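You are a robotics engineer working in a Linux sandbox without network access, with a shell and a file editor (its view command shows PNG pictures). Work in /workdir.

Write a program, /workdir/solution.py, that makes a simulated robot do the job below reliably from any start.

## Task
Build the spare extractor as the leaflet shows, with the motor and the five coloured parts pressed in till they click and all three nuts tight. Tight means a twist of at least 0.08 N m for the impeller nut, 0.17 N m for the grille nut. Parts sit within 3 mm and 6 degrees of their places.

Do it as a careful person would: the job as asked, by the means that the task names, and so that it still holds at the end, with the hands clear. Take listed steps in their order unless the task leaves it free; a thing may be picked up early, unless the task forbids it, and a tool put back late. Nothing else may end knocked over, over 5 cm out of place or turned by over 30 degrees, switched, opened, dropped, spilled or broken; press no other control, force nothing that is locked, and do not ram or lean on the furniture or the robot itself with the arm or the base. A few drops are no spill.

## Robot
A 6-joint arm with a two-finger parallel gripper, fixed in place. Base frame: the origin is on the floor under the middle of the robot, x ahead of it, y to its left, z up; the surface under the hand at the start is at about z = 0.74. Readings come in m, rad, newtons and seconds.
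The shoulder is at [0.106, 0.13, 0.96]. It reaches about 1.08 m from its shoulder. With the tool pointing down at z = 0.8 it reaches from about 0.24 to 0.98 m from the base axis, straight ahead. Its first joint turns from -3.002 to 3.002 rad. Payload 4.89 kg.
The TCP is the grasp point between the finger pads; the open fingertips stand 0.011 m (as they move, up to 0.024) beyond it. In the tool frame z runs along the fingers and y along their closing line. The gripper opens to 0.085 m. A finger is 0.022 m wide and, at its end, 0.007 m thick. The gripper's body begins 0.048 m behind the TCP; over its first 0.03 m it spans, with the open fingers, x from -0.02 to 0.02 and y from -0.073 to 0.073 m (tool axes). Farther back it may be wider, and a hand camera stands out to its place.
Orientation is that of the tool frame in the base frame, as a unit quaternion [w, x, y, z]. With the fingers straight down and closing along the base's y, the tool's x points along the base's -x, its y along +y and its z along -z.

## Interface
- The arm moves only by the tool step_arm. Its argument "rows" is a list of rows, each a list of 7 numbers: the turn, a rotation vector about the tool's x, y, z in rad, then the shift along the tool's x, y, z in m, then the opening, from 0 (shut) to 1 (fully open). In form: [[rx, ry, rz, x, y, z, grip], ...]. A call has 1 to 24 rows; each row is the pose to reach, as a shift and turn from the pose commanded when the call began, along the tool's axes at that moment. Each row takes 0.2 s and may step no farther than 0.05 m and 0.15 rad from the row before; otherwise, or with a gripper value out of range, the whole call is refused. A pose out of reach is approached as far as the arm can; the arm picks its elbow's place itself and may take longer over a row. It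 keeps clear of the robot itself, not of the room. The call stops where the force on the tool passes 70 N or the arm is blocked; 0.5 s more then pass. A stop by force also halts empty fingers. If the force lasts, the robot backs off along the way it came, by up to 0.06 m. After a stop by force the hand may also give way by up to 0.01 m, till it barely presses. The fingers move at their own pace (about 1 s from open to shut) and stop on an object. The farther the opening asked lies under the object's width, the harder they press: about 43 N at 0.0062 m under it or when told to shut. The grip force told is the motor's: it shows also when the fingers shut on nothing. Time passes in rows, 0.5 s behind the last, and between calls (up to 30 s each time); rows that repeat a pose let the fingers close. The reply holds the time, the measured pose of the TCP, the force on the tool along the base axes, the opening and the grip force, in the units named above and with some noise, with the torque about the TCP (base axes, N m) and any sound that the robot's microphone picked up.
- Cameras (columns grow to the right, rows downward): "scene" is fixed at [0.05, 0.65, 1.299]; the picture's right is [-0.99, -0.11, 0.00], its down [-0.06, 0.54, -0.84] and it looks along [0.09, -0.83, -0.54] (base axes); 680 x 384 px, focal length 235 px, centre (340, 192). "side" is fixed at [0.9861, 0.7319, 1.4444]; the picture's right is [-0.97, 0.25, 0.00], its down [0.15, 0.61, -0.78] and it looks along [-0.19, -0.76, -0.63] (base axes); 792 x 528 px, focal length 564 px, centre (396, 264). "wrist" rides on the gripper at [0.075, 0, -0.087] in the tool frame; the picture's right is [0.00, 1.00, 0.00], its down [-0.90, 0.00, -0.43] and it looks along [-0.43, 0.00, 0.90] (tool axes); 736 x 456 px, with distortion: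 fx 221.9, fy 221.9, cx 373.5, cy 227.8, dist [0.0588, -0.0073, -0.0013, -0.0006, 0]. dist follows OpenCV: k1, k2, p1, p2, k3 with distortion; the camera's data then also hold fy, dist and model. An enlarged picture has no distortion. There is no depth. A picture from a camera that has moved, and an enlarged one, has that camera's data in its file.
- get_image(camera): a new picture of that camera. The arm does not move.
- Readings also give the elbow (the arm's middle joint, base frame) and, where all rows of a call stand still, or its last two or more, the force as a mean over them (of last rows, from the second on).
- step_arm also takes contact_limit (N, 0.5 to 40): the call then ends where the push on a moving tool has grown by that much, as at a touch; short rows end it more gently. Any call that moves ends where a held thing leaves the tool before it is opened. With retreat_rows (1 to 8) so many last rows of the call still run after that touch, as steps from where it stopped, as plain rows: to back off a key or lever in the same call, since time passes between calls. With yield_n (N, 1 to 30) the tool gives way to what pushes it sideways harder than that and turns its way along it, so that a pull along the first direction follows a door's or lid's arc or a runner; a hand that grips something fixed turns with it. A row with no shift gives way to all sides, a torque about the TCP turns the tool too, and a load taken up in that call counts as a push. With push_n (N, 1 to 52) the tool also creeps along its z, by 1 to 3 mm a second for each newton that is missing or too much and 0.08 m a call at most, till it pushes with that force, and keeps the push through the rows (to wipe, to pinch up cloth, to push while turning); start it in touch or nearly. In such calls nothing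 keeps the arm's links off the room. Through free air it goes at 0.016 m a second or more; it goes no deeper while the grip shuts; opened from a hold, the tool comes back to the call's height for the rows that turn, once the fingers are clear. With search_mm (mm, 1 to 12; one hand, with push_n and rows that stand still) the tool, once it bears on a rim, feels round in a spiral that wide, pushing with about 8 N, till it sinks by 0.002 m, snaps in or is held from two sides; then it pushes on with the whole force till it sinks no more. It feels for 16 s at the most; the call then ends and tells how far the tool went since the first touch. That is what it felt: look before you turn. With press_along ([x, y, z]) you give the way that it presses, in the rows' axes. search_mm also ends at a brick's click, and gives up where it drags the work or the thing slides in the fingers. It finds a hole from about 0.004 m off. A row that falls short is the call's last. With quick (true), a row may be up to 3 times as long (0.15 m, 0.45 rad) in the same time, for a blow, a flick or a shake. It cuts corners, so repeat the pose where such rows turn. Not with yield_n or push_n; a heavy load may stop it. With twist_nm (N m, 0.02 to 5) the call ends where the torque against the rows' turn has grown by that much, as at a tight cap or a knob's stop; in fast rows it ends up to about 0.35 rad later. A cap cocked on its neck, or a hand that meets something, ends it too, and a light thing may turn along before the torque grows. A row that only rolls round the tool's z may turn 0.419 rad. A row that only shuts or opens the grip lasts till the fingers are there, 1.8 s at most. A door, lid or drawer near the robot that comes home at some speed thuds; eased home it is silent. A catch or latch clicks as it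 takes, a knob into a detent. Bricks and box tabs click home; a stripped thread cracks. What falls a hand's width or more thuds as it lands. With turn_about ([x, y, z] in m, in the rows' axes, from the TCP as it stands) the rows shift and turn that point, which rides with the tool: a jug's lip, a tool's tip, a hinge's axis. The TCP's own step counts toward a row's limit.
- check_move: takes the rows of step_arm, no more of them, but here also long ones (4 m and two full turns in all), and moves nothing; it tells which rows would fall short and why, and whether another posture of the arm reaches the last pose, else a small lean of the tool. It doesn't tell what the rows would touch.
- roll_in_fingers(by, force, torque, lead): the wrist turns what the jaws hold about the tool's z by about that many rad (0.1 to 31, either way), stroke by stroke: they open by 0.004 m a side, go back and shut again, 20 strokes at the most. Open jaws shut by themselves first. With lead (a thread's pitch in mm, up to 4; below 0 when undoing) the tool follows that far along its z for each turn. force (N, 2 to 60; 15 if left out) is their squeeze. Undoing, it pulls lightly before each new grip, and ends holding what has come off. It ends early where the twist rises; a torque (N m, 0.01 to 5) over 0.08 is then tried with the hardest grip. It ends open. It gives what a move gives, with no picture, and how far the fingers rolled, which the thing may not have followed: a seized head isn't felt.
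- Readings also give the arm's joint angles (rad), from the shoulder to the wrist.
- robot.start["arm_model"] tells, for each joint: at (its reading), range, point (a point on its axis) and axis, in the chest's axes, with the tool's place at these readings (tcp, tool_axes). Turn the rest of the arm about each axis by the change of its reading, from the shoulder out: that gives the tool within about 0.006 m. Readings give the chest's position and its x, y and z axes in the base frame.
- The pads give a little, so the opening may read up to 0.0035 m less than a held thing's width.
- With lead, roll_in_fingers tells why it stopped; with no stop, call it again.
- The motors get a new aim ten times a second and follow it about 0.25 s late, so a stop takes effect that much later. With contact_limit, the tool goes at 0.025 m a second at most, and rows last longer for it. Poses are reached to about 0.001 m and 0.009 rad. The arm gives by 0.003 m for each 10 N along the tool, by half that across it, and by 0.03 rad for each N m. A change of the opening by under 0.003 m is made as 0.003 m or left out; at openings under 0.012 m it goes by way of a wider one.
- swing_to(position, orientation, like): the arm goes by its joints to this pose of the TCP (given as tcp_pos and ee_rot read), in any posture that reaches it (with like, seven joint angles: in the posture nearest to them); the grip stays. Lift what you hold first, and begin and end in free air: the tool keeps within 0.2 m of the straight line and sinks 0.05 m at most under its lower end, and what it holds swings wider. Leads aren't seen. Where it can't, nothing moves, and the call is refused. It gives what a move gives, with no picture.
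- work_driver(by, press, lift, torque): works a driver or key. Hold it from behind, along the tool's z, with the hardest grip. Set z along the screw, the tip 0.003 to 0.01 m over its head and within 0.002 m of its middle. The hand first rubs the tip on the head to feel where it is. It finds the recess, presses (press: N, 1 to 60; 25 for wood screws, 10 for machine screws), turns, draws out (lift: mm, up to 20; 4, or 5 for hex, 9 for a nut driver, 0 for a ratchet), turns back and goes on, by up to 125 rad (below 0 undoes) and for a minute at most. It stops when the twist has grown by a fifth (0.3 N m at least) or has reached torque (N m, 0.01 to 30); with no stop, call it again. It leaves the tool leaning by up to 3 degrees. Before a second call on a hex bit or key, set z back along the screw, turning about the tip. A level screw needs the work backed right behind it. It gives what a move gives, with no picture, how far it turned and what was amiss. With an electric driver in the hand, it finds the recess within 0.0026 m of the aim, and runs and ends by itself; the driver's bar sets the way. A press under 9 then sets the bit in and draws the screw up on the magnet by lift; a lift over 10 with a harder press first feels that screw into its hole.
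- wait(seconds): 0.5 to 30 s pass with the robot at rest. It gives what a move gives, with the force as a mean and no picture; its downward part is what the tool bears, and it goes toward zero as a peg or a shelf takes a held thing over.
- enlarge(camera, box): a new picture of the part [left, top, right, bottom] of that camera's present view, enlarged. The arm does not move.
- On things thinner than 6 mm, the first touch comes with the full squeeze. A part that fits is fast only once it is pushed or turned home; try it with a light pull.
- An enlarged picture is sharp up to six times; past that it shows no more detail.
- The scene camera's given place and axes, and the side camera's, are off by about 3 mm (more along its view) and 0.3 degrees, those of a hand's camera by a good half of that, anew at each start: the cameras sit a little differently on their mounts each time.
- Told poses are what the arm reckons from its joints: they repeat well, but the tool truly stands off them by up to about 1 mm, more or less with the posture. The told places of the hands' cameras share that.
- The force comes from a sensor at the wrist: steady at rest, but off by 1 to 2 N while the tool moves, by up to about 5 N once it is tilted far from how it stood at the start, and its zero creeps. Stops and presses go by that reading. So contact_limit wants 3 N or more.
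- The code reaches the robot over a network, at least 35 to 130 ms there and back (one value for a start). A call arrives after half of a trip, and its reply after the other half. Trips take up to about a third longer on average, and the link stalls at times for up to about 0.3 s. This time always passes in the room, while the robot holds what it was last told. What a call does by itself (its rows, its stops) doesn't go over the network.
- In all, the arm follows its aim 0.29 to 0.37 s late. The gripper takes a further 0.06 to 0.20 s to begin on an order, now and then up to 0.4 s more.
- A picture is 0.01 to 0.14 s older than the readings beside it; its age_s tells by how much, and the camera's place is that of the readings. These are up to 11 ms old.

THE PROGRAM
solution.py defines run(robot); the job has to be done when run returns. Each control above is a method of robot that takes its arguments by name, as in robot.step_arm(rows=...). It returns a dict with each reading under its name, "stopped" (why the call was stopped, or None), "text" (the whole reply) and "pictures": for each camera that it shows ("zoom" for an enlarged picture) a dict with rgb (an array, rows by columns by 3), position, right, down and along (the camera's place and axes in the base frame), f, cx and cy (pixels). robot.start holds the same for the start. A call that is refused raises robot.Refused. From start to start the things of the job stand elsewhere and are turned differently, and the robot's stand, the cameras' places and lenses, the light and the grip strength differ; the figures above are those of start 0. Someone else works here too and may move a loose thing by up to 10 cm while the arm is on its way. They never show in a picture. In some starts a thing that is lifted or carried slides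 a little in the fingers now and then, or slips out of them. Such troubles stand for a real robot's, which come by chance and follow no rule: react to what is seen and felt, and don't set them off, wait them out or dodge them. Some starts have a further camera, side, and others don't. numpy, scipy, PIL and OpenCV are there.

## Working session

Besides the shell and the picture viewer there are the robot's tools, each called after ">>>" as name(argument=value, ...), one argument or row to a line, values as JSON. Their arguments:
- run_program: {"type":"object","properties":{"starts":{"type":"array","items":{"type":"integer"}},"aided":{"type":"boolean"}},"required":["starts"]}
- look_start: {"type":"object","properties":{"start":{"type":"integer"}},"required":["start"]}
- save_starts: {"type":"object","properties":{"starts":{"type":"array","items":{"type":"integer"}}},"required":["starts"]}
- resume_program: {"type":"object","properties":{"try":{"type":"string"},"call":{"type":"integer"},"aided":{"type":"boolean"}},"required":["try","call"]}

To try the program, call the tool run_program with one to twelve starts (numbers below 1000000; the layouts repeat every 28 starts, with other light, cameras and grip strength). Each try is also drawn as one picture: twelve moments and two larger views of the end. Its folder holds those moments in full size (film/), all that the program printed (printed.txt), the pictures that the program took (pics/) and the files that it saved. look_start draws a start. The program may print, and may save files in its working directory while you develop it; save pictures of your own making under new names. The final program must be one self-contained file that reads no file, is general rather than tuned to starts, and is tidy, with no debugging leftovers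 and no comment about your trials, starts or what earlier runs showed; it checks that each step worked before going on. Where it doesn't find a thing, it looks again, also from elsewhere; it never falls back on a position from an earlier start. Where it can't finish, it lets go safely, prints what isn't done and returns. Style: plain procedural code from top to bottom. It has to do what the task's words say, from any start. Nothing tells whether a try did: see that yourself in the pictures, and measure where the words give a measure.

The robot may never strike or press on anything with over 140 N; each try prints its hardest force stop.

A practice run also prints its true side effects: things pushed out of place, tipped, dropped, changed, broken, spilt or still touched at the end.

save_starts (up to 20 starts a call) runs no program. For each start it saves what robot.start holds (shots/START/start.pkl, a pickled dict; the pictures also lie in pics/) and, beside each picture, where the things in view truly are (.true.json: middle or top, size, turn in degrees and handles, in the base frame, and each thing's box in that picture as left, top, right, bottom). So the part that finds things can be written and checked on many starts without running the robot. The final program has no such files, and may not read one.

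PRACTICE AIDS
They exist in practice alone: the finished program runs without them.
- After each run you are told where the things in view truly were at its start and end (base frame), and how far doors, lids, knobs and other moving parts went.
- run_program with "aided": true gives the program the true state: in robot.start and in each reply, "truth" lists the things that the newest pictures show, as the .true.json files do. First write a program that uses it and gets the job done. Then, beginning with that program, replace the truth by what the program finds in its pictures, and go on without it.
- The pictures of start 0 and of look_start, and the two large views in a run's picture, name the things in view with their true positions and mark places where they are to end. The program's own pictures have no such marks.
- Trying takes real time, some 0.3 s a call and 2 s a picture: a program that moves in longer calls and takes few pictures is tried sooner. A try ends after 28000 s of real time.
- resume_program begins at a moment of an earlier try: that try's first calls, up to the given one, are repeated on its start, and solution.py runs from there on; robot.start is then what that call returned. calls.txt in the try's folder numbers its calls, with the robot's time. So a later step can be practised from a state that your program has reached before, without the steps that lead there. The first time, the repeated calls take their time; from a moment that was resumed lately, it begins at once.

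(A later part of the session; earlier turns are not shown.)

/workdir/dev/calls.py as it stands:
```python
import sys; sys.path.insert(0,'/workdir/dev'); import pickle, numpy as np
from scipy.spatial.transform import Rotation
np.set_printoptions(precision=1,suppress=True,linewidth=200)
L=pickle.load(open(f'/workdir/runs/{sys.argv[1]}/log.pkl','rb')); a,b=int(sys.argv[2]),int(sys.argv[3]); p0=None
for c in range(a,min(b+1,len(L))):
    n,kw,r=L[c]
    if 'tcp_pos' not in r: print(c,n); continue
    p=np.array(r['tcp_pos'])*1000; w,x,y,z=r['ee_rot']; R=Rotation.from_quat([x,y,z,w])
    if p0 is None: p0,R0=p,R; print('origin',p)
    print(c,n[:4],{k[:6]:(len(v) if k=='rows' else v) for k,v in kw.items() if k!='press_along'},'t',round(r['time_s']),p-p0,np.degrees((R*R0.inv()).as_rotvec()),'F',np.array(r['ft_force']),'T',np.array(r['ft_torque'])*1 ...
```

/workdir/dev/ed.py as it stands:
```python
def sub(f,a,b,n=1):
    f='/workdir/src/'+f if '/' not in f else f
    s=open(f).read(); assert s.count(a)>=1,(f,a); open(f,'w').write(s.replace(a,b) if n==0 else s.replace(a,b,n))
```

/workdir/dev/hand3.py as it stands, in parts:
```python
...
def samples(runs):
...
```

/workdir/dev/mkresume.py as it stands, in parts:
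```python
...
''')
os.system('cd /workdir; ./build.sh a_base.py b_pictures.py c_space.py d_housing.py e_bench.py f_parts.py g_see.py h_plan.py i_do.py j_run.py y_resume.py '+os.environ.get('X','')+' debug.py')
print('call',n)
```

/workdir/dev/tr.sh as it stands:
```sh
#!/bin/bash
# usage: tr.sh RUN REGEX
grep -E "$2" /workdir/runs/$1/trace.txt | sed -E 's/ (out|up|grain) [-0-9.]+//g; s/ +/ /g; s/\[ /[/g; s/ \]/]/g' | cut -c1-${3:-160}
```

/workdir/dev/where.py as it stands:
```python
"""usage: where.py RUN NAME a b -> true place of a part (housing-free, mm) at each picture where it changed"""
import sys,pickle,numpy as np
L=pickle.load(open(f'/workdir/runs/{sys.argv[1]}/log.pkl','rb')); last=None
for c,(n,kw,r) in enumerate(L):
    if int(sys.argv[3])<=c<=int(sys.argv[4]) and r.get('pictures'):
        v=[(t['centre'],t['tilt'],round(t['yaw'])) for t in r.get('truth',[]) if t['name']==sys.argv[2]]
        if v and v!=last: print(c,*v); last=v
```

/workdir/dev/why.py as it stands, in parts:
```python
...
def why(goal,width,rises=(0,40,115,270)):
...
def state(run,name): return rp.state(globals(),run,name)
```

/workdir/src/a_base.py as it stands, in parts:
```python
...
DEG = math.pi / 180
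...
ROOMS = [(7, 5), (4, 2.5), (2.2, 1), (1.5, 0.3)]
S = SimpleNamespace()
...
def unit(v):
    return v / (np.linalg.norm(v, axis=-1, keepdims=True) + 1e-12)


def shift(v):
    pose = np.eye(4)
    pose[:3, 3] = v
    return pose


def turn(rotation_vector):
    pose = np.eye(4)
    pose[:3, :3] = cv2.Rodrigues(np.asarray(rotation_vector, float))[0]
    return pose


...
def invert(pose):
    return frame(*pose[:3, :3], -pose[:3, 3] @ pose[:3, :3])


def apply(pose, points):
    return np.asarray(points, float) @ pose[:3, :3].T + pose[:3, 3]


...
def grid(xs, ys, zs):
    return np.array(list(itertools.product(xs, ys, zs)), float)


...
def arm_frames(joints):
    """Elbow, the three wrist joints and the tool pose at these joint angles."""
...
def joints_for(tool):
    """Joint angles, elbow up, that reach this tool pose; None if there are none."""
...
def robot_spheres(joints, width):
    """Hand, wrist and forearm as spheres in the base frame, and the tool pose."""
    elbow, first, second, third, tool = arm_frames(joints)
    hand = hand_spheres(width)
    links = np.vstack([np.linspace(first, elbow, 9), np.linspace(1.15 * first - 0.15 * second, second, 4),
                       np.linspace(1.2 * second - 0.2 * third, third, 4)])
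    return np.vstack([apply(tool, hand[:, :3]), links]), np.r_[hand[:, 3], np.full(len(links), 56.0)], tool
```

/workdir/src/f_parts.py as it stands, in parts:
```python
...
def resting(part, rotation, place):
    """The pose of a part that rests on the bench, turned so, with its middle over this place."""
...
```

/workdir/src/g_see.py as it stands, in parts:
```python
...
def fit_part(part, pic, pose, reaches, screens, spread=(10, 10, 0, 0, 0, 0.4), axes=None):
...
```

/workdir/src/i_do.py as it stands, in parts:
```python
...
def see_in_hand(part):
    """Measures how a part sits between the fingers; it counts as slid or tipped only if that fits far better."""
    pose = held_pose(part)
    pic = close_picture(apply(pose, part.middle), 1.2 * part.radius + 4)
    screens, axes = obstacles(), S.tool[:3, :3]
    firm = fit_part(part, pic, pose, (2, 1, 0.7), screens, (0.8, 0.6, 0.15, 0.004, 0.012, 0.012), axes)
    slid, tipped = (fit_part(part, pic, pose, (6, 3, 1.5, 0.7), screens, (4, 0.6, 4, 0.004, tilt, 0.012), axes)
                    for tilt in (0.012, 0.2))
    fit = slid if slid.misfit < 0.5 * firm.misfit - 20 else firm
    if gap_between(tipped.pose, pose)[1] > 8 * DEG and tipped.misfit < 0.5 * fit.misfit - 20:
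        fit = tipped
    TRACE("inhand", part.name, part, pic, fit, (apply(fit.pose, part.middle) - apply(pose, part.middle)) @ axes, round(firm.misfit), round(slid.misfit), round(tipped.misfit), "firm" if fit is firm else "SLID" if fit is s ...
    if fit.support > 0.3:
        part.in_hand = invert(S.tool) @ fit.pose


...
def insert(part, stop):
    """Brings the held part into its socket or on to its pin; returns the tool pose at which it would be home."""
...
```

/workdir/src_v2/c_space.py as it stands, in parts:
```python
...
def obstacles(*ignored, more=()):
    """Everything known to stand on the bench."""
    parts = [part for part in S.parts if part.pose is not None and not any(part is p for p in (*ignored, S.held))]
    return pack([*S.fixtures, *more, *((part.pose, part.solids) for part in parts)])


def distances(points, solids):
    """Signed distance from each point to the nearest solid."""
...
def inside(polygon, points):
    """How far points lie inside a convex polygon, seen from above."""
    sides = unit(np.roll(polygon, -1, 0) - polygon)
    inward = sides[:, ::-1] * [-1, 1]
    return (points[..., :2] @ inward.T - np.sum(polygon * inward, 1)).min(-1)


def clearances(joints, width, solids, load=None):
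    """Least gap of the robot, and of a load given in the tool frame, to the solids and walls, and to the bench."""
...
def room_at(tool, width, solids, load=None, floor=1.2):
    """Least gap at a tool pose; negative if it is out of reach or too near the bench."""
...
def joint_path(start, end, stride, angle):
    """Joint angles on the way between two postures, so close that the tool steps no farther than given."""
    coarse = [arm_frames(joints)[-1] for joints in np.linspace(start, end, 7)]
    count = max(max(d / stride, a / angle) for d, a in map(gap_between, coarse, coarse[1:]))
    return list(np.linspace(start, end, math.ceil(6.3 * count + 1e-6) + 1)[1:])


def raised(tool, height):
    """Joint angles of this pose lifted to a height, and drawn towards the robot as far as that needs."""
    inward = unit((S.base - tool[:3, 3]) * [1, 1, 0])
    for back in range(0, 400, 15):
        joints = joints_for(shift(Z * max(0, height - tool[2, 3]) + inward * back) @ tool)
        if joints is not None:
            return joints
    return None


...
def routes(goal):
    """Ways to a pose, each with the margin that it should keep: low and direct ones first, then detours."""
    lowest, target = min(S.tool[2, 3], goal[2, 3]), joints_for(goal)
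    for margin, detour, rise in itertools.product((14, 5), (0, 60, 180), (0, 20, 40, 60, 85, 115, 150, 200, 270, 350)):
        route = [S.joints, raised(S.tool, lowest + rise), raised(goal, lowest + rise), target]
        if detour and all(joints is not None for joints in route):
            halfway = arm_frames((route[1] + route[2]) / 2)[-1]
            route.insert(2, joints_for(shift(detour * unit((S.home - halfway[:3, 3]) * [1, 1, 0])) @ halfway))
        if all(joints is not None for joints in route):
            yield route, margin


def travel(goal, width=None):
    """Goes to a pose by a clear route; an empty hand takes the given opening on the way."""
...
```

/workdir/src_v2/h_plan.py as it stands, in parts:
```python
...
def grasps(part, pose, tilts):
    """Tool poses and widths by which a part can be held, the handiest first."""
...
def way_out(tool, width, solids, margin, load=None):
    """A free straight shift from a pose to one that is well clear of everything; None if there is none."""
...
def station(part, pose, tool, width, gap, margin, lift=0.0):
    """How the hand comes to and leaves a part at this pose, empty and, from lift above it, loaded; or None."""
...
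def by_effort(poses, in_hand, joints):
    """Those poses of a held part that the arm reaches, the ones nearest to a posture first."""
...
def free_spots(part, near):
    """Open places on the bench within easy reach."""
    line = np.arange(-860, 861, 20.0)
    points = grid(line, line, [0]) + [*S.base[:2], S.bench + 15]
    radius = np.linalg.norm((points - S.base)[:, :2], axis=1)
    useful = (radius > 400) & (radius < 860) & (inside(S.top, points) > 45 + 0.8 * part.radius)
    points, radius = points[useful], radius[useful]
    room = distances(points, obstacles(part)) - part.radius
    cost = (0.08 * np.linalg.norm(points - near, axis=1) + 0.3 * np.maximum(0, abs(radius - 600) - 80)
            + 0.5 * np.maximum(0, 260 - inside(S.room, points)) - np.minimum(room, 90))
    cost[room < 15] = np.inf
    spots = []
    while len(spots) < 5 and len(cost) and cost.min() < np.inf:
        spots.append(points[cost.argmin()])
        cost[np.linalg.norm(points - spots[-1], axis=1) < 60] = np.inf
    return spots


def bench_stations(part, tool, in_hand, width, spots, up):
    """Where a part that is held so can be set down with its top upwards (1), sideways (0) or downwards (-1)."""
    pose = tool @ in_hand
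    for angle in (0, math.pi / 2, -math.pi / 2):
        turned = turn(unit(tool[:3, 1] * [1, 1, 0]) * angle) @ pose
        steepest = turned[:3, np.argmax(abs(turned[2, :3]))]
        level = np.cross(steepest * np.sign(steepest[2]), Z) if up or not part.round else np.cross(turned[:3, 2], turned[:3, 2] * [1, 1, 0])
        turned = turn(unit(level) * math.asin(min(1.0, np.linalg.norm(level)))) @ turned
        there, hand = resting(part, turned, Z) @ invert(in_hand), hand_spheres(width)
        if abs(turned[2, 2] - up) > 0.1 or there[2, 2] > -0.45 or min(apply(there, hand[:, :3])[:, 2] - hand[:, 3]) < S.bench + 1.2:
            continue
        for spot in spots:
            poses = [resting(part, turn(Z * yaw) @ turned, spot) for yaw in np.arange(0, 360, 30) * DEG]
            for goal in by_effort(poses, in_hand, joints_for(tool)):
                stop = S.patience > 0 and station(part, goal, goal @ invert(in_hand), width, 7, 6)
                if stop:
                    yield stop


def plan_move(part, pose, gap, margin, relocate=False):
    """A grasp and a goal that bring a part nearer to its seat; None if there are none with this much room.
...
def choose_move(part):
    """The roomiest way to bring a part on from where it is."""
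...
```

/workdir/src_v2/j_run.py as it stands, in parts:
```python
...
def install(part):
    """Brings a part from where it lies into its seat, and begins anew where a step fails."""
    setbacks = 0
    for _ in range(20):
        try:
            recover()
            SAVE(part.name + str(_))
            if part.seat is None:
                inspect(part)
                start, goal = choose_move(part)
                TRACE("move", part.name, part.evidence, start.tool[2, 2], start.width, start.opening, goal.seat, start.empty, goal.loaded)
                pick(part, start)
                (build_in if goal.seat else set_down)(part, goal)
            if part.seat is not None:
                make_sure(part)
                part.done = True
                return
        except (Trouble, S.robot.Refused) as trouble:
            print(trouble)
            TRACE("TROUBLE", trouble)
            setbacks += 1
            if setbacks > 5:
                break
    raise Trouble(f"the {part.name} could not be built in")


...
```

```bash
cd /workdir; python3 dev/where.py 027_start2 'inlet ring' 545 730;  python3 dev/calls.py 027_start2 750 800 | cut -c1-170
```

```text
546 ([0.478, -0.535, 0.754], 0, -140)
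557 ([0.797, -0.233, 0.849], 0, -107)
560 ([0.798, -0.234, 0.826], 1, -107)
572 ([0.797, -0.233, 0.824], 1, -106)
587 ([0.799, -0.234, 0.818], 1, -106)
602 ([0.797, -0.233, 0.819], 5, -108)
614 ([0.8, -0.233, 0.821], 5, -107)
623 ([0.8, -0.234, 0.821], 5, -107)
633 ([0.8, -0.234, 0.821], 5, -106)
643 ([0.798, -0.234, 0.821], 5, -107)
657 ([0.48, -0.34, 0.783], 5, -140)
670 ([0.481, -0.34, 0.754], 0, -140)
681 ([0.508, -0.314, 0.754], 0, -140)
699 ([0.568, -0.246, 0.754], 0, -144)
715 ([0.798, -0.233, 0.856], 0, -133)
718 ([0.799, -0.233, 0.832], 1, -133)
750 enlarge
origin [ 799.  -232.6  882. ]
751 step {'rows': 3} t 1268 [0. 0. 0.] [0. 0. 0.] F [-1.5 -0.1  0.1] T [  4. -21.   0.] w 35.6 
752 step {'rows': 24, 'contac': 4} t 1273 [  0.   -0.4 -18.7] [0. 0. 0.] F [ 0.2 -0.1 -1.7] T [ 1. -5. -1.] w 35.6 : the force on the tool
753 step {'rows': 6, 'push_n': 8, 'search': 4} t 1280 [  0.    0.4 -25.6] [-0.9  0.5 -0.1] F [-1.9  0.9  0.6] T [ -9. -18.  -1.] w 35.6  it sank and bears agai
754 step {'rows': 3} t 1281 [ -0.1  -0.1 -25.6] [-0.1  0.2 -0.1] F [-1.5 -0.7  0.3] T [-10. -14.   0.] w 35.6 
755 step {'rows': 16, 'contac': 7} t 1283 [ -0.2  -0.1 -25.6] [-0.1  0.2 -0.1] F [-1.2 -0.1  0.7] T [ -5. -19.   0.] w 35.6  the force on the tool 
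756 step {'rows': 6, 'push_n': 8, 'search': 4} t 1289 [ -1.5   0.2 -26. ] [-0.2 -0.7 -0.5] F [ 0.2 -0.4  2. ] T [  2. -16.  -2.] w 35.6  it sank and bears agai
757 step {'rows': 3} t 1290 [ -1.1   0.  -26. ] [ 0.   0.1 -0.5] F [-0.2  0.   0.3] T [ -2. -13.  -2.] w 35.6 
758 step {'rows': 16, 'contac': 7} t 1292 [ -1.1   0.  -26. ] [ 0.   0.1 -0.5] F [-0.6 -0.2  1. ] T [  1. -13.  -2.] w 35.6  the force on the tool 
759 step {'rows': 8} t 1294 [-0.9 -0.4 -0.5] [ 0.   0.1 -0.5] F [-1.   0.4 -0.2] T [ -6. -14.  -3.] w 35.6 
760 enlarge
761 step {'rows': 3} t 1296 [-0.6  0.   0.2] [0.4 1.2 0. ] F [-0.9 -0.1  0.3] T [  2. -13.   1.] w 35.6 
762 step {'rows': 3} t 1297 [ 0.2 -0.3 -0.1] [0.3 1.1 0. ] F [-1.  -0.1  0.6] T [  3. -14.  -2.] w 35.6 
763 step {'rows': 24, 'contac': 4} t 1302 [  0.5  -0.5 -15.7] [0.3 1.1 0. ] F [-0.2 -0.5  0.8] T [ 7. -5.  2.] w 35.6 : the force on the tool
764 step {'rows': 6, 'push_n': 8, 'search': 4} t 1315 [  1.9  -0.5 -23.9] [-0.6  1.3 -0.2] F [-0.7 -0.5 -1.1] T [-4.  2. -2.] w 35.3  it sank and bears agai
765 step {'rows': 3} t 1316 [  1.8  -1.  -23.8] [ 0.5  0.9 -0.2] F [-1.3 -1.4 -1.1] T [ -4. -12.   0.] w 35.3 
766 step {'rows': 18, 'contac': 7} t 1319 [  1.4  -1.1 -26.9] [ 0.5  0.9 -0.2] F [-0.6  0.   0.2] T [ -3. -11.  -1.] w 35.3  the force on the tool 
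767 step {'rows': 6, 'push_n': 8, 'search': 4} t 1328 [  1.2  -0.5 -28.8] [-0.1  1.6 -0.4] F [-1.1 -1.2  0.7] T [ 5. -7. -1.] w 35.3  it sank and bears agai
768 step {'rows': 3} t 1329 [  0.9  -0.6 -28.8] [ 0.2  1.  -0.4] F [-1.4 -1.2 -0.4] T [  9. -10.   0.] w 35.3 
769 step {'rows': 13, 'contac': 7} t 1330 [  0.9  -0.6 -28.8] [ 0.2  1.  -0.4] F [-0.4 -0.8 -0.1] T [ 8. -6. -1.] w 35.3  the force on the tool 
770 step {'rows': 6, 'push_n': 8, 'search': 4} t 1336 [ -0.3  -0.6 -29.1] [ 0.1 -0.1 -0.4] F [-0.5  1.  -0.7] T [-12.  -6.  -2.] w 34.7  it sank and bears agai
771 step {'rows': 3} t 1338 [  0.3  -0.7 -29.2] [ 0.3  0.9 -0.4] F [1.1 0.2 0.4] T [-13. -14.  -3.] w 34.7 
772 step {'rows': 12, 'contac': 7} t 1340 [  0.3  -0.8 -29.2] [ 0.3  1.  -0.4] F [0.1 0.5 0.4] T [-10.  -7.  -3.] w 34.7  the force on the tool 
773 step {'rows': 8} t 1342 [-0.2 -0.6 -0.4] [ 0.4  1.4 -0.4] F [-1.  -0.3 -0.2] T [  7. -13.  -1.] w 34.7 
774 enlarge
775 step {'rows': 3} t 1343 [-1.1  0.9  0.3] [-0.3  0.7 -0.4] F [0.2 0.1 0.3] T [1. 4. 0.] w 34.7 
776 step {'rows': 3} t 1345 [-1.1  0.8  0.2] [-0.3  0.7 -0.4] F [0.3 0.4 0.2] T [-5.  3.  0.] w 34.7 
777 step {'rows': 3} t 1346 [-2.   1.1 -0.8] [-0.3  0.7 -0.4] F [-0.1  0.3  0.3] T [-5. -2.  0.] w 34.7 
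778 step {'rows': 3} t 1347 [-1.8  2.2  0. ] [-0.3  0.7 -0.4] F [-0.3  0.5  0. ] T [-7. -5. -1.] w 34.7 
779 step {'rows': 24, 'contac': 4} t 1350 [-1.8  2.2 -5.7] [-0.3  0.7 -0.4] F [-0.6  0.3  0.8] T [ -4. -10.  -1.] w 34.7 : the force on the tool
780 step {'rows': 6, 'push_n': 8, 'search': 4} t 1356 [ -0.3   0.2 -16.7] [-0.2  0.4 -0.4] F [-0.3  0.5  1.2] T [-8. -9.  0.] w 34.7  it sank and bears agai
781 step {'rows': 3} t 1357 [ -0.1   0.1 -16.7] [ 0.1  0.9 -0.4] F [-0.5 -0.5 -0.3] T [  1. -11.  -1.] w 34.7 
782 step {'rows': 24, 'contac': 7} t 1359 [ -0.1   0.1 -16.7] [ 0.1  0.9 -0.4] F [-0.5 -0.1  0.3] T [  0. -10.   0.] w 34.7  the force on the tool 
783 step {'rows': 6, 'push_n': 8, 'search': 4} t 1367 [  0.5  -0.2 -26. ] [ 0.   0.7 -0.4] F [-0.6 -0.8 -1. ] T [ 1. -9.  0.] w 34.7  it sank and bears agai
784 step {'rows': 3} t 1369 [  0.6  -0.2 -25.1] [ 0.   0.7 -0.4] F [-0.7 -0.5 -0.8] T [ 3. -9.  1.] w 34.7 
785 step {'rows': 17, 'contac': 7} t 1372 [  0.7  -0.3 -34.2] [ 0.   0.7 -0.4] F [-0.3  0.2  0.5] T [-4. -5.  0.] w 34.7 : the force on the tool
786 step {'rows': 1} t 1374 [  0.7  -0.3 -34.3] [ 0.   0.7 -0.4] F [-0.5  0.1 -0.2] T [-2. -6.  0.] w 43.9 
787 step {'rows': 5} t 1375 [ 0.5 -0.4 -2.1] [ 0.   0.7 -0.4] F [0.6 0.3 0.1] T [-4.  8.  0.] w 43.9 
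788 step {'rows': 6} t 1378 [ 1.2 -0.4  7.9] [-0.1  0.4 -6.9] F [-0.6  0.2  0.4] T [ -2. -11.  -1.] w 17.3 
789 step {'rows': 7, 'contac': 6} t 1380 [  1.6  -0.5 -17.2] [-0.1  0.4 -6.9] F [-0.7  0.  -0.1] T [  0. -11.   2.] w 17.3 
790 step {'rows': 3} t 1381 [  1.2  -1.4 -16.2] [-0.1  0.4 -6.9] F [-0.3  0.  -0.1] T [ 1. -3. -2.] w 17.3 
791 step {'rows': 3} t 1383 [  1.6  -0.6 -16.2] [-0.1  0.4 -6.9] F [-0.2 -0.1 -0.3] T [ 2. -3.  0.] w 17.3 
792 step {'rows': 3} t 1384 [  1.3  -1.7 -16.3] [-0.1  0.3 -6.9] F [-0.7  0.4 -0.4] T [ -4. -11.   0.] w 17.3 
793 step {'rows': 15, 'contac': 4} t 1386 [  0.9  -1.5 -20.9] [-0.   0.4 -6.9] F [-0.5  0.5  0.5] T [-7. -9.  0.] w 17.3  the force on the tool 
794 step {'rows': 6, 'push_n': 10} t 1388 [  0.8  -1.4 -21.2] [-0.1  0.3 -6.9] F [-2.3  1.3  9.4] T [2. 4. 1.] w 17.3 
795 step {'rows': 6, 'push_n': 18} t 1390 [  1.1  -1.6 -22.7] [-0.1  0.3 -6.9] F [-4.2  1.9 16.9] T [2. 5. 1.] w 17.3 
796 step {'rows': 3} t 1392 [  1.   -1.5 -22.6] [-0.3  0.2 -7. ] F [-0.8 -1.7  7.1] T [ -2. -11.   1.] w 17.3 
797 step {'rows': 3} t 1393 [  1.1  -1.5 -22.7] [-0.1  0.3 -7. ] F [-1.6  0.4  3.6] T [-1. -9. -1.] w 17.3 
798 step {'rows': 5} t 1395 [ 1.2 -0.9  5.5] [ 0.4  0.6 -6.6] F [-0.9  0.2 -0.2] T [ -1. -14.  -1.] w 17.3 
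799 step {'rows': 5} t 1397 [ 0.2 -0.5 -1.8] [-0.2  0.7 -0.5] F [-0.8 -0.2 -0.1] T [  4. -13.  -1.] w 43.9 
800 step {'rows': 8, 'contac': 8} t 1399 [  1.2  -0.2 -31.8] [0.3 0.7 0. ] F [-0.9 -0.8 -0.3] T [ 12. -13.   0.] w 43.9 
```

```bash
cd /workdir/dev; cat > t.py <<'E'
from why import *
state('027_start4','terminal block2'); part=S.parts[0]
start,goal=choose_move(part)
g=shift(start.empty)@start.tool
print(start.opening,S.width,'goal joints',joints_for(g),'tool',joints_for(start.tool))
why(g,start.opening)
print('housing',S.housing[:3,3]); print(S.room)
pts,rad,_=robot_spheres(joints_for(g),start.opening); d=distances(pts,obstacles())-rad; i=d.argmin(); print(d.min(),pts[i],rad[i]); print((inside(S.room,pts)-rad).min(), (pts[:,2]-rad).min()-S.bench)
E
python3 t.py; cd ..; python3 dev/calls.py 027_start4 78 92 | cut -c1-150
```

```text
54.0 85.1 goal joints [-1.33  0.56  2.21  3.12  0.85  2.08] tool [-1.31  0.73  2.13  3.22  0.86  2.1 ]
from [-1.02  0.7   1.47  2.17  1.57  0.05] [ 535.8 -526.5  821.2] to [-1.33  0.56  2.21  3.12  0.85  2.08] [ 469.87 -440.94  817.  ]
0 85 (0, array([ 526., -521.,  805.]), array([12. , 47.7]), 14.0, [25.7, 15.5])
0 54 (0, array([ 526., -521.,  805.]), array([12. , 40.4]), 14.0, [25.7, 15.5])
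40 85 (1, array([ 526., -522.,  843.]), array([11.9, 86.3]), 14.0, [25.7, 15.5])
40 54 (1, array([ 526., -522.,  843.]), array([11.9, 79. ]), 14.0, [25.7, 15.5])
115 85 (1, array([ 526., -522.,  922.]), array([ 11.9, 164.6]), 14.0, [25.7, 15.5])
115 54 (1, array([ 526., -522.,  922.]), array([ 11.9, 157.3]), 14.0, [25.7, 15.5])
270 85 (1, array([ 526., -521., 1083.]), array([ 11.9, 326. ]), 14.0, [25.7, 15.5])
270 54 (1, array([ 526., -521., 1083.]), array([ 11.9, 318.7]), 14.0, [25.7, 15.5])
housing [ 834.73 -268.48  799.42]
[[ 832.22 -985.84]
 [1689.24 -128.83]
 [ 942.54  617.88]
 [   8.38  325.94]
 [-147.68  256.46]
 [-248.08  118.26]
 [-265.94  -51.62]
 [-196.46 -207.68]]
40.59019947042978 [ 472.59 -468.55  795.08] 0.0
15.5456328960137 54.66806549053513
origin [ 500.8 -460.6  771.9]
78 step {'rows': 3} t 158 [0. 0. 0.] [0. 0. 0.] F [-0.8 -0.6 -0.1] T [  9. -10.   1.] w 26.8 
79 step {'rows': 3} t 159 [-1.1 -0.9 -0.2] [0. 0. 0.] F [-0.9 -0.1  0. ] T [  4. -11.   0.] w 26.8 
80 step {'rows': 9, 'contac': 4} t 162 [-1.4 -1.  -6.3] [0. 0. 0.] F [-0.8  0.6  0.9] T [ -8. -11.   1.] w 26.8  the force on the tool 
81 step {'rows': 1} t 163 [-1.4 -1.  -6.3] [0. 0. 0.] F [-0.9  0.4  0.5] T [ -4. -11.   1.] w 40.9 
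82 step {'rows': 5} t 165 [-0.8 -0.6 25.9] [0.2 0.5 0. ] F [-1.2 -0.3  0.1] T [  4. -16.  -1.] w 40.9 
83 step {'rows': 10} t 168 [ 35.  -65.9  49.3] [-0.8  0.1 36.2] F [-0.2  0.1  0.1] T [-1. -1. -1.] w 85.1 
84 get_image
85 enlarge
86 step {'rows': 5} t 172 [ 34.6 -64.5  50.3] [-1.1 -0.4 36.7] F [-0.5 -0.5  0.1] T [ 9. -8. -2.] w 85.1 
87 get_image
88 enlarge
89 step {'rows': 5} t 175 [ 35.1 -65.7  50.3] [-0.9  0.  36.8] F [-0.7  0.   0.3] T [  1. -10.   0.] w 85.1 
90 get_image
91 enlarge
92 step {'rows': 5} t 179 [ 34.5 -64.7  49.4] [-0.9  0.  36.2] F [-0.7  0.5  0.1] T [ -6. -10.   0.] w 85.1 
```

```bash
cd /workdir/dev; cat > t.py <<'E'
from why import *
state('027_start4','terminal block2'); part=S.parts[0]
start,goal=choose_move(part)
g=shift(start.empty)@start.tool
solids=obstacles()
def first_bad(route,w,margin):
    ends = [(arm_frames(j)[-1][:3, 3], min(clearances(j, w, solids))) for j in (route[0], route[-1])]
    for i,(a,b) in enumerate(zip(route,route[1:])):
        for j in joint_path(a,b,12,0.1):
            place=arm_frames(j)[-1][:3,3]; need=min([margin]+[gap-0.7+(margin-4)/100*np.linalg.norm(place-p) for p,gap in ends]); c=clearances(j,w,solids)
            if min(c)<need:
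                pts,rad,_=robot_spheres(j,w); return i,place.round(),np.round(c,1),round(need,1),'wall',(inside(S.room,pts)-rad).min().round(1),(inside(S.room,pts)-rad).argmin()-len(pts)
for k,(route,margin) in enumerate(routes(g)):
    if k%5==0: print(margin,len(route),[first_bad(route,w,margin) for w in (85,)])
E
python3 t.py
```

```text
14 4 [(1, array([ 526., -522.,  805.]), array([11.9, 48.1]), 14, 'wall', 11.9, -8)]
14 4 [(1, array([ 526., -522.,  922.]), array([ 11.9, 164.6]), 14, 'wall', 11.9, -8)]
14 5 [(1, array([ 515., -520.,  808.]), array([10.7, 52.3]), 14, 'wall', 10.7, -8)]
14 5 [(1, array([ 515., -520.,  925.]), array([ 10.8, 169.4]), 14, 'wall', 10.8, -8)]
14 5 [(1, array([ 514., -524.,  816.]), array([13. , 62.6]), 14, 'wall', 13.0, -8)]
14 5 [(1, array([ 514., -524.,  932.]), array([ 13.3, 178.7]), 14, 'wall', 13.3, -8)]
5 4 [(1, array([ 519., -516.,  797.]), array([ 4.4, 35.3]), 5, 'wall', 4.4, -8)]
5 4 [(1, array([ 519., -516.,  917.]), array([  4.3, 155. ]), 5, 'wall', 4.3, -8)]
5 5 [(1, array([ 501., -513.,  801.]), array([ 3.5, 42.5]), 5, 'wall', 3.5, -8)]
5 5 [(1, array([ 501., -513.,  921.]), array([  3.6, 162.7]), 5, 'wall', 3.6, -8)]
5 5 [(1, array([ 493., -520.,  810.]), array([ 2.5, 55.7]), 5, 'wall', 2.5, -8)]
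5 5 [(1, array([ 493., -519.,  931.]), array([  3. , 176.3]), 5, 'wall', 3.0, -8)]
```

```bash
cd /workdir/dev; cat plan_test.py; python3 mkresume.py 027_start33; ./tr.sh 027_start33 "^[0-9]+ (identify|move|hover) grille" 170 | head; cat > t.py <<'E'
from why import *
state('027_start33','grille1'); part=S.parts[9]
print(part.pose, np.linalg.norm((part.pose[:3,3]-S.base)[:2]), S.bench)
for p in S.parts:
    if p.seat is None: print(p.name,p.pose[:3,3])
others=obstacles(part)
for tool,width in grasps(part,part.pose,(0, 15, 25, 32, 38, 42, 45, 48, 52, 57)):
    S.patience=100
    with_part=obstacles(part,more=[(part.pose,part.solids)])
    print(round(math.acos(-tool[2,2])/DEG), joints_for(tool), [round(room_at(tool,width+2*g,others),1) for g,m in ROOMS],[round(room_at(tool,width+2*g,with_part),1) for g,m in ROOMS], [bool(station(part,part.pose,tool,width,g,m)) for g,m in ROOMS])
E
python3 t.py | head -40
```

```text
import sys,time; sys.path.insert(0,'/workdir/dev'); import rp, numpy as np
g={}; rp.load(g); globals().update(g)
for run in [a for a in sys.argv[1:] if a!='-v']:
    rp.state(g,run,'inspected'); old=S.parts; S.parts=parts_in_order()
    for a,b in zip(S.parts,old): a.pose,a.found=b.pose,b.found
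    out=[]
    for part in S.parts:
        if part.pose is None: continue
        t=time.time(); txt=part.look[:3]+':'
        for k in range(5):
            try: a,b=choose_move(part)
            except Trouble as e: txt+=' FAIL'; break
            tilt=lambda T: round(np.degrees(np.arccos(-T[2,2]))*(1 if T[2,0]>=0 else -1))
            txt+=f" [{tilt(a.tool)}>{tilt(b.tool)} g{(a.opening-a.width)/2:.0f}"+(f" w{a.width:.0f} r{np.linalg.norm((b.pose[:3,3]-S.base)[:2]):.0f}" if '-v' in sys.argv else '')+"]"
            part.pose=b.pose
            if b.seat: part.seat=b.seat; break
        out.append(txt+(f' {time.time()-t:.0f}s' if time.time()-t>2 else ''))
    print(run,' '.join(out))
{'terminal block0': 49, 'terminal block1': 71, 'terminal block2': 95, 'humidity sensor0': 140, 'humidity sensor1': 166, 'humidity sensor2': 188, 'timer0': 230, 'timer1': 249, 'pilot lamp0': 288, 'pilot lamp1': 310, 'capacitor0': 342, 'capacitor1': 364, 'motor0': 402, 'motor1': 422, 'motor2': 446, 'inlet ring0': 484, 'impeller0': 519, 'impeller nut0': 558, 'grille0': 595, 'grille1': 599, 'grille2': 602, 'grille3': 605, 'grille4': 608, 'grille5': 611}
30 identify grille q 0.83 sup 0.89 like 0.93 seen 0.93 err [0.87 0.29 0.38] 0.45
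599 identify grille q 0.90 sup 0.90 like 1.00 seen 1.00 err [0.7 0.18 0.38] 0.45
602 identify grille q 0.89 sup 0.90 like 1.00 seen 1.00 err [0.97 0.49 0.38] 0.45
605 identify grille q 0.87 sup 0.88 like 1.00 seen 1.00 err [0.97 0.19 0.38] 0.45
608 identify grille q 0.90 sup 0.90 like 1.00 seen 1.00 err [1.07 0.32 0.38] 0.45
611 identify grille q 0.89 sup 0.90 like 1.00 seen 1.00 err [0.93 0.2 0.38] 0.45
614 identify grille q 0.90 sup 0.90 like 1.00 seen 1.00 err [0.78 0.46 0.38] 0.45
[[  -0.72   -0.69   -0.   1116.3 ]
 [   0.69   -0.72    0.   -158.18]
 [  -0.      0.      1.    739.12]
 [   0.      0.      0.      1.  ]] 1068.2654473296443 739.1166691167383
grille [1116.3  -158.18  739.12]
first grille nut [ 828.7  -132.49  739.12]
second grille nut [ 667.83 -501.56  739.12]
45 [-0.33  1.54  0.23  2.52  1.34  2.9 ] [14.1, 14.1, 14.1, 14.1] [4.0, 3.1, 2.0, 1.5] [True, True, True, True]
48 [-0.33  1.51  0.32  2.64  1.33  2.91] [4.7, 4.7, 4.7, 4.7] [3.9, 3.0, 2.0, 1.5] [False, True, True, True]
52 [-0.39  1.57  0.22  2.58  1.07  2.7 ] [-14.3, -14.3, -14.3, -14.3] [-14.3, -14.3, -14.3, -14.3] [False, False, False, False]
52 [-0.34  1.5   0.39  2.77  1.31  2.93] [-12.8, -12.8, -12.8, -12.8] [-12.8, -12.8, -12.8, -12.8] [False, False, False, False]
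57 [-0.4   1.57  0.28  2.73  1.03  2.74] [-30.2, -30.2, -30.2, -30.2] [-30.2, -30.2, -30.2, -30.2] [False, False, False, False]
45 [-0.28  1.55  0.2   2.54  1.56 -0.01] [17.0, 17.0, 17.0, 17.0] [4.0, 3.1, 2.0, 1.5] [True, True, True, True]
57 [-0.34  1.51  0.44  2.91  1.29  2.95] [-35.1, -35.1, -35.1, -35.1] [-35.1, -35.1, -35.1, -35.1] [False, False, False, False]
57 [-0.21  1.62  0.19  2.78  1.83 -2.97] [-29.4, -29.4, -29.4, -29.4] [-29.4, -29.4, -29.4, -29.4] [False, False, False, False]
45 [-0.33  1.54  0.23  2.52  1.34 -0.24] [14.1, 14.1, 14.1, 14.1] [4.0, 3.1, 2.0, 1.5] [True, True, True, True]
48 [-0.28  1.52  0.3   2.66  1.56 -0.01] [3.8, 3.8, 3.8, 3.8] [3.8, 3.0, 2.0, 1.5] [False, True, True, True]
48 [-0.33  1.51  0.32  2.64  1.33 -0.23] [4.7, 4.7, 4.7, 4.7] [3.9, 3.0, 2.0, 1.5] [False, True, True, True]
52 [-0.28  1.51  0.38  2.79  1.56 -0.01] [-14.5, -14.5, -14.5, -14.5] [-14.5, -14.5, -14.5, -14.5] [False, False, False, False]
52 [-0.34  1.5   0.39  2.77  1.31 -0.21] [-12.8, -12.8, -12.8, -12.8] [-12.8, -12.8, -12.8, -12.8] [False, False, False, False]
52 [-0.39  1.57  0.22  2.58  1.07 -0.44] [-14.3, -14.3, -14.3, -14.3] [-14.3, -14.3, -14.3, -14.3] [False, False, False, False]
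57 [-0.28  1.51  0.42  2.93  1.56 -0.01] [-36.6, -36.6, -36.6, -36.6] [-36.6, -36.6, -36.6, -36.6] [False, False, False, False]
57 [-0.21  1.62  0.19  2.78  1.83  0.17] [-29.4, -29.4, -29.4, -29.4] [-29.4, -29.4, -29.4, -29.4] [False, False, False, False]
57 [-0.34  1.51  0.44  2.91  1.29 -0.19] [-35.1, -35.1, -35.1, -35.1] [-35.1, -35.1, -35.1, -35.1] [False, False, False, False]
57 [-0.4   1.57  0.28  2.73  1.03 -0.4 ] [-30.2, -30.2, -30.2, -30.2] [-30.2, -30.2, -30.2, -30.2] [False, False, False, False]
```

```bash
cd /workdir/dev; cat > t.py <<'E'
from why import *
import why as W
state('027_start33','grille1'); part=S.parts[9]
spots=free_spots(part,part.pose[:3,3]); print(np.array(spots), [round(np.linalg.norm((s-S.base)[:2])) for s in spots]); print(S.top, S.housing[:3,3])
others=obstacles(part)
for tool,width in grasps(part,part.pose,(45,48))[:3]:
    S.patience=4000
    in_hand=invert(tool)@part.pose
    G=list(bench_stations(part,tool,in_hand,width,spots,1)); print(len(G),4000-S.patience)
    for g in G[:6]:
        S.patience=400; print('  ',g.pose[:3,3],bool(plan_move(part,g.pose,*ROOMS[0])),400-S.patience)
    for spot in spots[:2]:
        poses = [resting(part, turn(Z * yaw) @ part.pose, spot) for yaw in np.arange(0, 360, 30) * DEG]
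        for goal in by_effort(poses,in_hand,joints_for(tool)):
            t=goal@invert(in_hand); wp=obstacles(part,more=[(goal,part.solids)])
            print('     ',spot,round(room_at(t,62,others),1),round(room_at(t,62,wp),1),way_out(t,62,wp,1),way_out(t,width,others,6,apply(invert(t)@goal,part.skin)))
    break
E
python3 t.py | head -60
```

```text
[] []
[[ 1185.06   364.73]
 [  335.81  -483.08]
 [  858.63 -1006.78]
 [ 1707.87  -158.97]] [ 869.12 -303.65  798.12]
0 0
```

View /workdir/runs/027_start33/film.png

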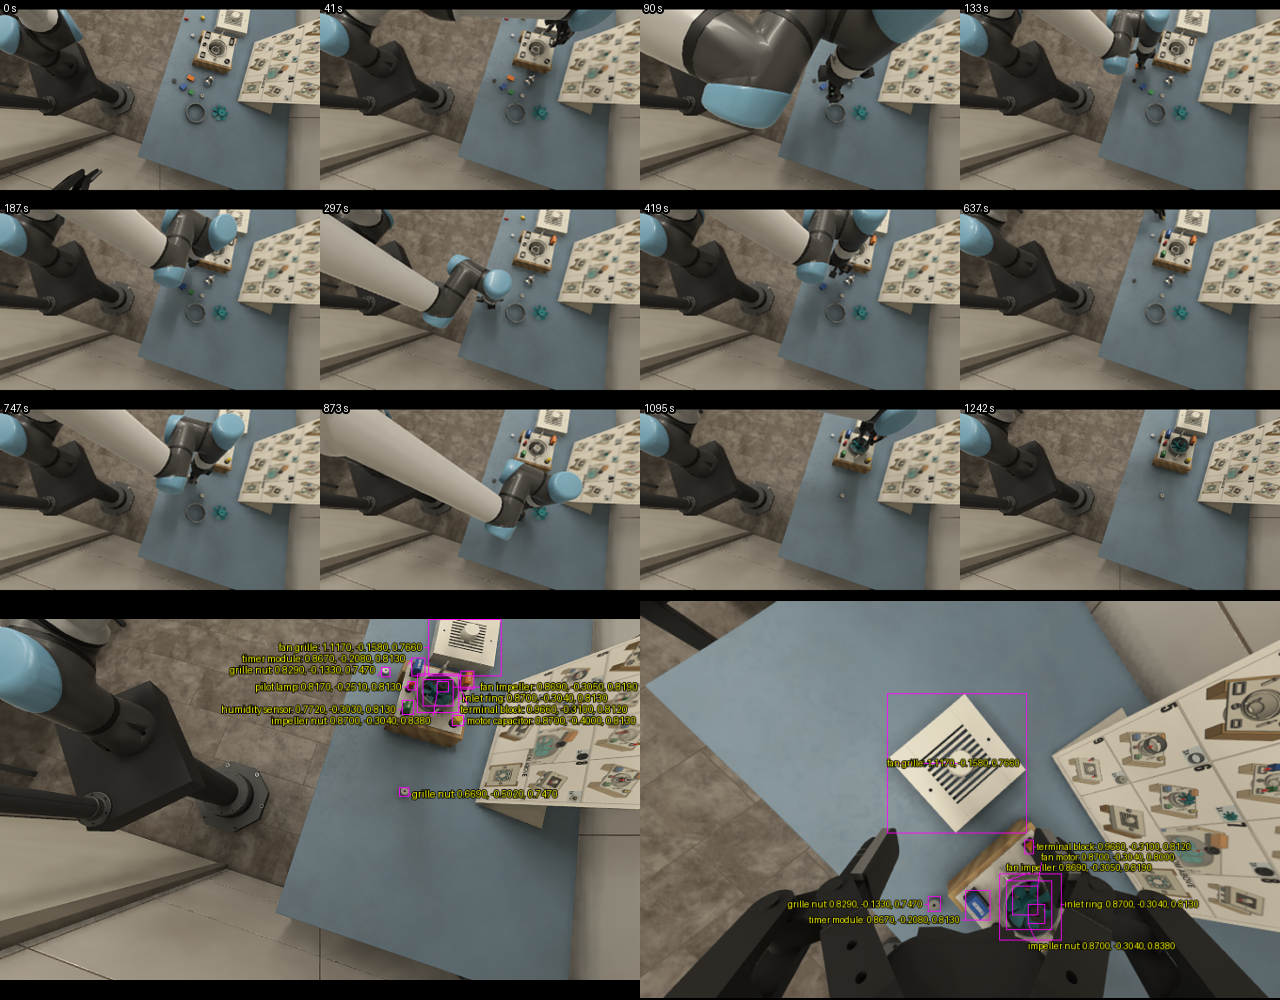

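```bash
cd /workdir; python3 - <<'E'
import sys; sys.path.insert(0,'/workdir/dev')
from ed import sub
sub('h_plan.py','''    line = np.arange(-860, 861, 20.0)
    points = grid(line, line, [0]) + [*S.base[:2], S.bench + 15]
    radius = np.linalg.norm((points - S.base)[:, :2], axis=1)
    useful = (radius > 400) & (radius < 860) & (inside(S.top, points) > 45 + 0.8 * part.radius)
    points, radius = points[useful], radius[useful]
    room = distances(points, obstacles(part)) - part.radius
    cost = (0.08 * np.linalg.norm(points - near, axis=1) + 0.3 * np.maximum(0, abs(radius - 600) - 80)
            + 0.5 * np.maximum(0, 260 - inside(S.room, points)) - np.minimum(room, 90))
    cost[room < 15] = np.inf
    spots = []
    while len(spots) < 5 and len(cost) and cost.min() < np.inf:''','''    line = np.arange(-960, 961, 20.0)
    points = grid(line, line, [0]) + [*S.base[:2], S.bench + 15]
    radius = np.linalg.norm((points - S.base)[:, :2], axis=1)
    useful = (radius > 400) & (radius < 960) & (inside(S.top, points) > 50 + 0.5 * part.radius)
    points, radius = points[useful], radius[useful]
    room = distances(points, obstacles(part)) - 0.75 * part.radius
    cost = (0.08 * np.linalg.norm(points - near, axis=1) + 0.3 * np.maximum(0, abs(radius - 600) - 80)
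            + 0.5 * np.maximum(0, 260 - inside(S.room, points)) - np.minimum(room, 90))
    cost[room < 18] = np.inf
    spots = []
    while len(spots) < 7 and len(cost) and cost.min() < np.inf:''')
sub('h_plan.py','''    pose = tool @ in_hand
    for angle in (0, math.pi / 2, -math.pi / 2):''','''    pose, others = tool @ in_hand, obstacles(part)
    for angle in (0, math.pi / 2, -math.pi / 2):''')
sub('h_plan.py','''                stop = S.patience > 0 and station(part, goal, goal @ invert(in_hand), width, 7, 6)
''','''                skin = apply(goal, part.skin)
                free = S.patience > 0 and min(inside(S.top, skin).min(), distances(skin, others).min()) > 12
                stop = free and station(part, goal, goal @ invert(in_hand), width, 7, 6)
''')
sub('c_space.py','''def raised(tool, height):
    """Joint angles of this pose lifted to a height, and drawn towards the robot as far as that needs."""
    inward = unit((S.base - tool[:3, 3]) * [1, 1, 0])
''','''def raised(tool, height):
    """Joint angles of this pose lifted to a height, and drawn towards the robot as far as that needs."""
    inward = unit((S.base - tool[:3, 3]) * [1, 1, 0])
''')
sub('c_space.py','''    for margin, detour, rise in itertools.product((14, 5), (0, 60, 180), (0, 20, 40, 60, 85, 115, 150, 200, 270, 350)):
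        route = [S.joints, raised(S.tool, lowest + rise), raised(goal, lowest + rise), target]
        if detour and all(joints is not None for joints in route):
            halfway = arm_frames((route[1] + route[2]) / 2)[-1]
            route.insert(2, joints_for(shift(detour * unit((S.home - halfway[:3, 3]) * [1, 1, 0])) @ halfway))
        if all(joints is not None for joints in route):''','''    for margin, detour, rise in itertools.product((14, 5), (0, 0.15, 0.5), (0, 20, 40, 60, 85, 115, 150, 200, 270, 350)):
        leave, arrive = ([raised(shift(share * (S.home - end[:3, 3]) * [1, 1, 0]) @ end, lowest + rise)
                          for share in sorted({0, detour})] for end in (S.tool, goal))
        route = [S.joints, *leave, *arrive[::-1], target]
        if all(joints is not None for joints in route):''')
sub('i_do.py','''    slid, tipped = (fit_part(part, pic, pose, (6, 3, 1.5, 0.7), screens, (4, 0.6, 4, 0.004, tilt, 0.012), axes)
                    for tilt in (0.012, 0.2))
    fit = slid if slid.misfit < 0.5 * firm.misfit - 20 else firm
''','''    slides = [fit_part(part, pic, shift(-drop * Z) @ pose, (2, 1, 0.7), screens, (1.5, 0.6, 1.5, 0.004, 0.012, 0.012), axes)
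              for drop in (2.5, 5, 7.5, 10)]
    slid = min(slides, key=lambda fit: fit.misfit)
    fit = slid if slid.misfit < 0.65 * firm.misfit - 30 else firm
    tipped = fit_part(part, pic, fit.pose, (6, 3, 1.5, 0.7), screens, (4, 0.6, 4, 0.004, 0.2, 0.012), axes)
''')
sub('j_run.py','setbacks > 5','setbacks > 7')
sub('j_run.py','range(20)','range(24)')
E
cd dev; cat > t.py <<'E'
from why import *
import why as W, time
def follow(path,**k):
    print('   path',len(path),'max z',max(p[2,3] for p in path).round()); 
    S.tool=path[-1]; S.joints=joints_for(S.tool)
sys.modules['why'].__dict__['follow']=follow
for run,name,i in (('027_start4','terminal block2',0),('027_start33','grille1',9)):
    state(run,name); part=S.parts[i]; t=time.time()
    start,goal=choose_move(part); print(goal.pose[:3,3],start.tool[2,2],time.time()-t)
    travel(shift(start.empty)@start.tool,start.opening)
    S.tool=shift(start.loaded)@start.tool; S.joints=joints_for(S.tool); S.held=part; part.in_hand=invert(start.tool)@start.pose; S.width=start.width
    travel(shift(goal.loaded+Z*(part.entry+4)*bool(goal.seat))@goal.tool)
    print(run,goal.seat,time.time()-t)
E
python3 t.py; export OMP_NUM_THREADS=1; python3 dump_hand.py 027_start2 & python3 dump_hand.py 027_start36; wait
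cat > hand4.py <<'E'
from hand3 import *
for d,part,pic,pose,t in samples(sys.argv[1:]):
    axes=S.tool[:3,:3]; screens=d['screens']
    firm = fit_part(part, pic, pose, (2, 1, 0.7), screens, (0.8, 0.6, 0.15, 0.004, 0.012, 0.012), axes)
    slides = [fit_part(part, pic, shift(-drop * Z) @ pose, (2, 1, 0.7), screens, (1.5, 0.6, 1.5, 0.004, 0.012, 0.012), axes) for drop in (2.5, 5, 7.5, 10)]
    slid = min(slides, key=lambda fit: fit.misfit)
    e=lambda f: (np.array(t['centre'])*1000-apply(f.pose,part.middle)).round(1) if t else np.zeros(3)
    if slid.misfit<0.8*firm.misfit or np.linalg.norm(e(firm))>2.6: print(d['run'][4:],d['call'],part.name,round(firm.misfit),round(slid.misfit),e(firm),e(slid),'*'*bool(slid.misfit<0.65*firm.misfit-30))
E
python3 hand4.py 027_start2 027_start36 024_start0 024_start1 024_start2 024_start3 024_start6
```

```text
[ 500.   -460.    740.42] -0.7071067811871028 0.21574020385742188
027_start36 34
027_start2 59
start2 269 timer 58 40 [-0.1 -1.2 -0.2] [ 0.8 -0.1  0.1] 
start2 557 inlet ring 497 179 [ 1.4 -0.  -6.4] [ 0.6 -0.4 -0.8] *
start2 1013 impeller nut 221 173 [0.1 0.1 0.1] [ 1.  -0.2 -1.1] 
start36 107 terminal block 41 26 [-0.9 -0.  -0.3] [-0.7  0.1 -0.6] 
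start36 282 timer 140 94 [-0.2 -0.  -0.2] [0.4 2.1 0.6] 
start36 698 grille 111 46 [-0.1  0.7  0.7] [-0.8  0.7 -0.3] 
start0 217 timer 82 53 [-0.8 -0.   0.8] [-0.5  0.1  0.4] 
start0 251 pilot lamp 56 43 [-0.8 -0.3  0.7] [-0.4  0.1 -0.2] 
start0 327 capacitor 70 55 [-0.1 -0.5  0.7] [ 0.2 -0.4  0.3] 
start1 372 capacitor 99 73 [-1.6 -0.2  0.5] [-1.2 -0.6 -0.4] 
start1 480 motor 231 255 [-0.9 -2.7 -0.2] [-0.6 -1.4  0.4] 
start1 639 grille 44 40 [-2.2  1.   1. ] [-2.2  1.   1. ] 
start1 662 grille 121 65 [-1.5 -0.4 -0.5] [-1.6 -0.4 -0.1] 
start2 107 terminal block 54 24 [-0.4 -1.1  0.5] [-0.2 -0.8 -0.5] 
start2 229 timer 58 45 [-0.7 -0.6 -0.5] [-0.5 -0.6 -0.7] 
start2 304 pilot lamp 56 40 [-0.2 -0.   0.9] [ 0.2 -0.4  0. ] 
start3 117 terminal block 78 58 [0.3 1.2 0.2] [ 0.5  1.3 -0.2] 
start3 161 humidity sensor 218 62 [ 0.9  1.6 -4.3] [-0.1  1.2  0.2] *
start3 236 timer 80 47 [ 1.5  0.9 -0.6] [1.3 1.3 0.1] 
start3 257 timer 112 84 [-0.6  0.9 -0.1] [1.2 0.8 0.5] 
start3 281 timer 61 33 [ 0.9  1.3 -0. ] [ 1.1  1.5 -0.4] 
start3 321 pilot lamp 104 75 [0.1 1.5 0.6] [ 0.9  1.5 -0.6] 
start3 580 impeller 28 34 [1.6 2.3 0.7] [1.1 2.6 1.3] Traceback (most recent call last):
  File "/workdir/dev/t.py", line 10, in <module>
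    travel(shift(start.empty)@start.tool,start.opening)
    ~~~~~~^^^^^^^^^^^^^^^^^^^^^^^^^^^^^^^^^^^^^^^^^^^^^
  File "/workdir/src/c_space.py", line 185, in travel
    raise Trouble("no clear way was found")
why.Trouble: no clear way was found
```

```bash
cd /workdir/dev; cat > t2.py <<'E'
from why import *
state('027_start4','terminal block2'); part=S.parts[0]
start,goal=choose_move(part)
g=shift(start.empty)@start.tool
solids=obstacles()
def first_bad(route,w,margin):
    ends = [(arm_frames(j)[-1][:3, 3], min(clearances(j, w, solids))) for j in (route[0], route[-1])]
    for i,(a,b) in enumerate(zip(route,route[1:])):
        for j in joint_path(a,b,12,0.1):
            place=arm_frames(j)[-1][:3,3]; need=min([margin]+[gap-0.7+(margin-4)/100*np.linalg.norm(place-p) for p,gap in ends]); c=clearances(j,w,solids)
            if min(c)<need:
                pts,rad,_=robot_spheres(j,w); return i,place.round(),np.round(c,1),round(need,1),'wall',(inside(S.room,pts)-rad).min().round(1),(inside(S.room,pts)-rad).argmin()-len(pts)
print(S.joints,joints_for(g),S.home)
for k,(route,margin) in enumerate(routes(g)):
    if k%3==0: print(margin,len(route),[first_bad(route,w,margin) for w in (85,)])
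E
python3 t2.py
```

```text
[-1.02  0.7   1.47  2.17  1.57  0.05] [-1.33  0.56  2.21  3.12  0.85  2.08] [ 378.2 -438.7 1081.3]
14 4 [(1, array([ 526., -522.,  805.]), array([11.9, 48.1]), 14, 'wall', 11.9, -8)]
14 4 [(1, array([ 527., -522.,  864.]), array([ 11.9, 107.2]), 14, 'wall', 11.9, -8)]
14 4 [(1, array([ 526., -522.,  958.]), array([ 11.9, 201.1]), 14, 'wall', 11.9, -8)]
14 4 [(0, array([ 552., -554.,  973.]), array([ 13.9, 221.5]), 14, 'wall', 13.9, -8)]
14 6 [(2, array([ 504., -509.,  844.]), array([11.6, 86.5]), 14, 'wall', 11.6, -8)]
14 6 [(2, array([ 504., -509.,  922.]), array([ 11.6, 164.5]), 14, 'wall', 11.6, -8)]
14 6 [(2, array([ 504., -508., 1082.]), array([ 11.8, 325. ]), 14, 'wall', 11.8, -8)]
14 6 [(2, array([ 452., -480.,  824.]), array([12. , 66.6]), 14, 'wall', 12.0, -8)]
14 6 [(2, array([ 452., -479.,  891.]), array([ 12.1, 133.5]), 14, 'wall', 12.1, -8)]
14 6 [(2, array([ 452., -479., 1009.]), array([ 12.3, 251.6]), 14, 'wall', 12.3, -8)]
5 4 [(1, array([ 519., -516.,  797.]), array([ 4.4, 35.3]), 5, 'wall', 4.4, -8)]
5 4 [(1, array([ 519., -516.,  858.]), array([ 4.3, 96.3]), 5, 'wall', 4.3, -8)]
5 4 [(1, array([ 519., -516.,  954.]), array([  4.3, 192.4]), 5, 'wall', 4.3, -8)]
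5 4 [(1, array([ 520., -517., 1166.]), array([  3.9, 404.7]), 5, 'wall', 3.9, -8)]
5 6 [(2, array([ 498., -504.,  837.]), array([ 4.2, 75.3]), 5, 'wall', 4.2, -8)]
5 6 [(2, array([ 498., -504.,  916.]), array([  4.2, 154.8]), 5, 'wall', 4.2, -8)]
5 6 [(2, array([ 498., -504., 1080.]), array([  4.6, 318.2]), 5, 'wall', 4.6, -8)]
5 6 [(2, array([ 448., -476.,  815.]), array([ 3.3, 52.4]), 5, 'wall', 3.3, -8)]
5 6 [(2, array([ 448., -476.,  883.]), array([  3.3, 120.4]), 5, 'wall', 3.3, -8)]
5 6 [(2, array([ 447., -475., 1004.]), array([  3.7, 240.6]), 5, 'wall', 3.7, -8)]
```

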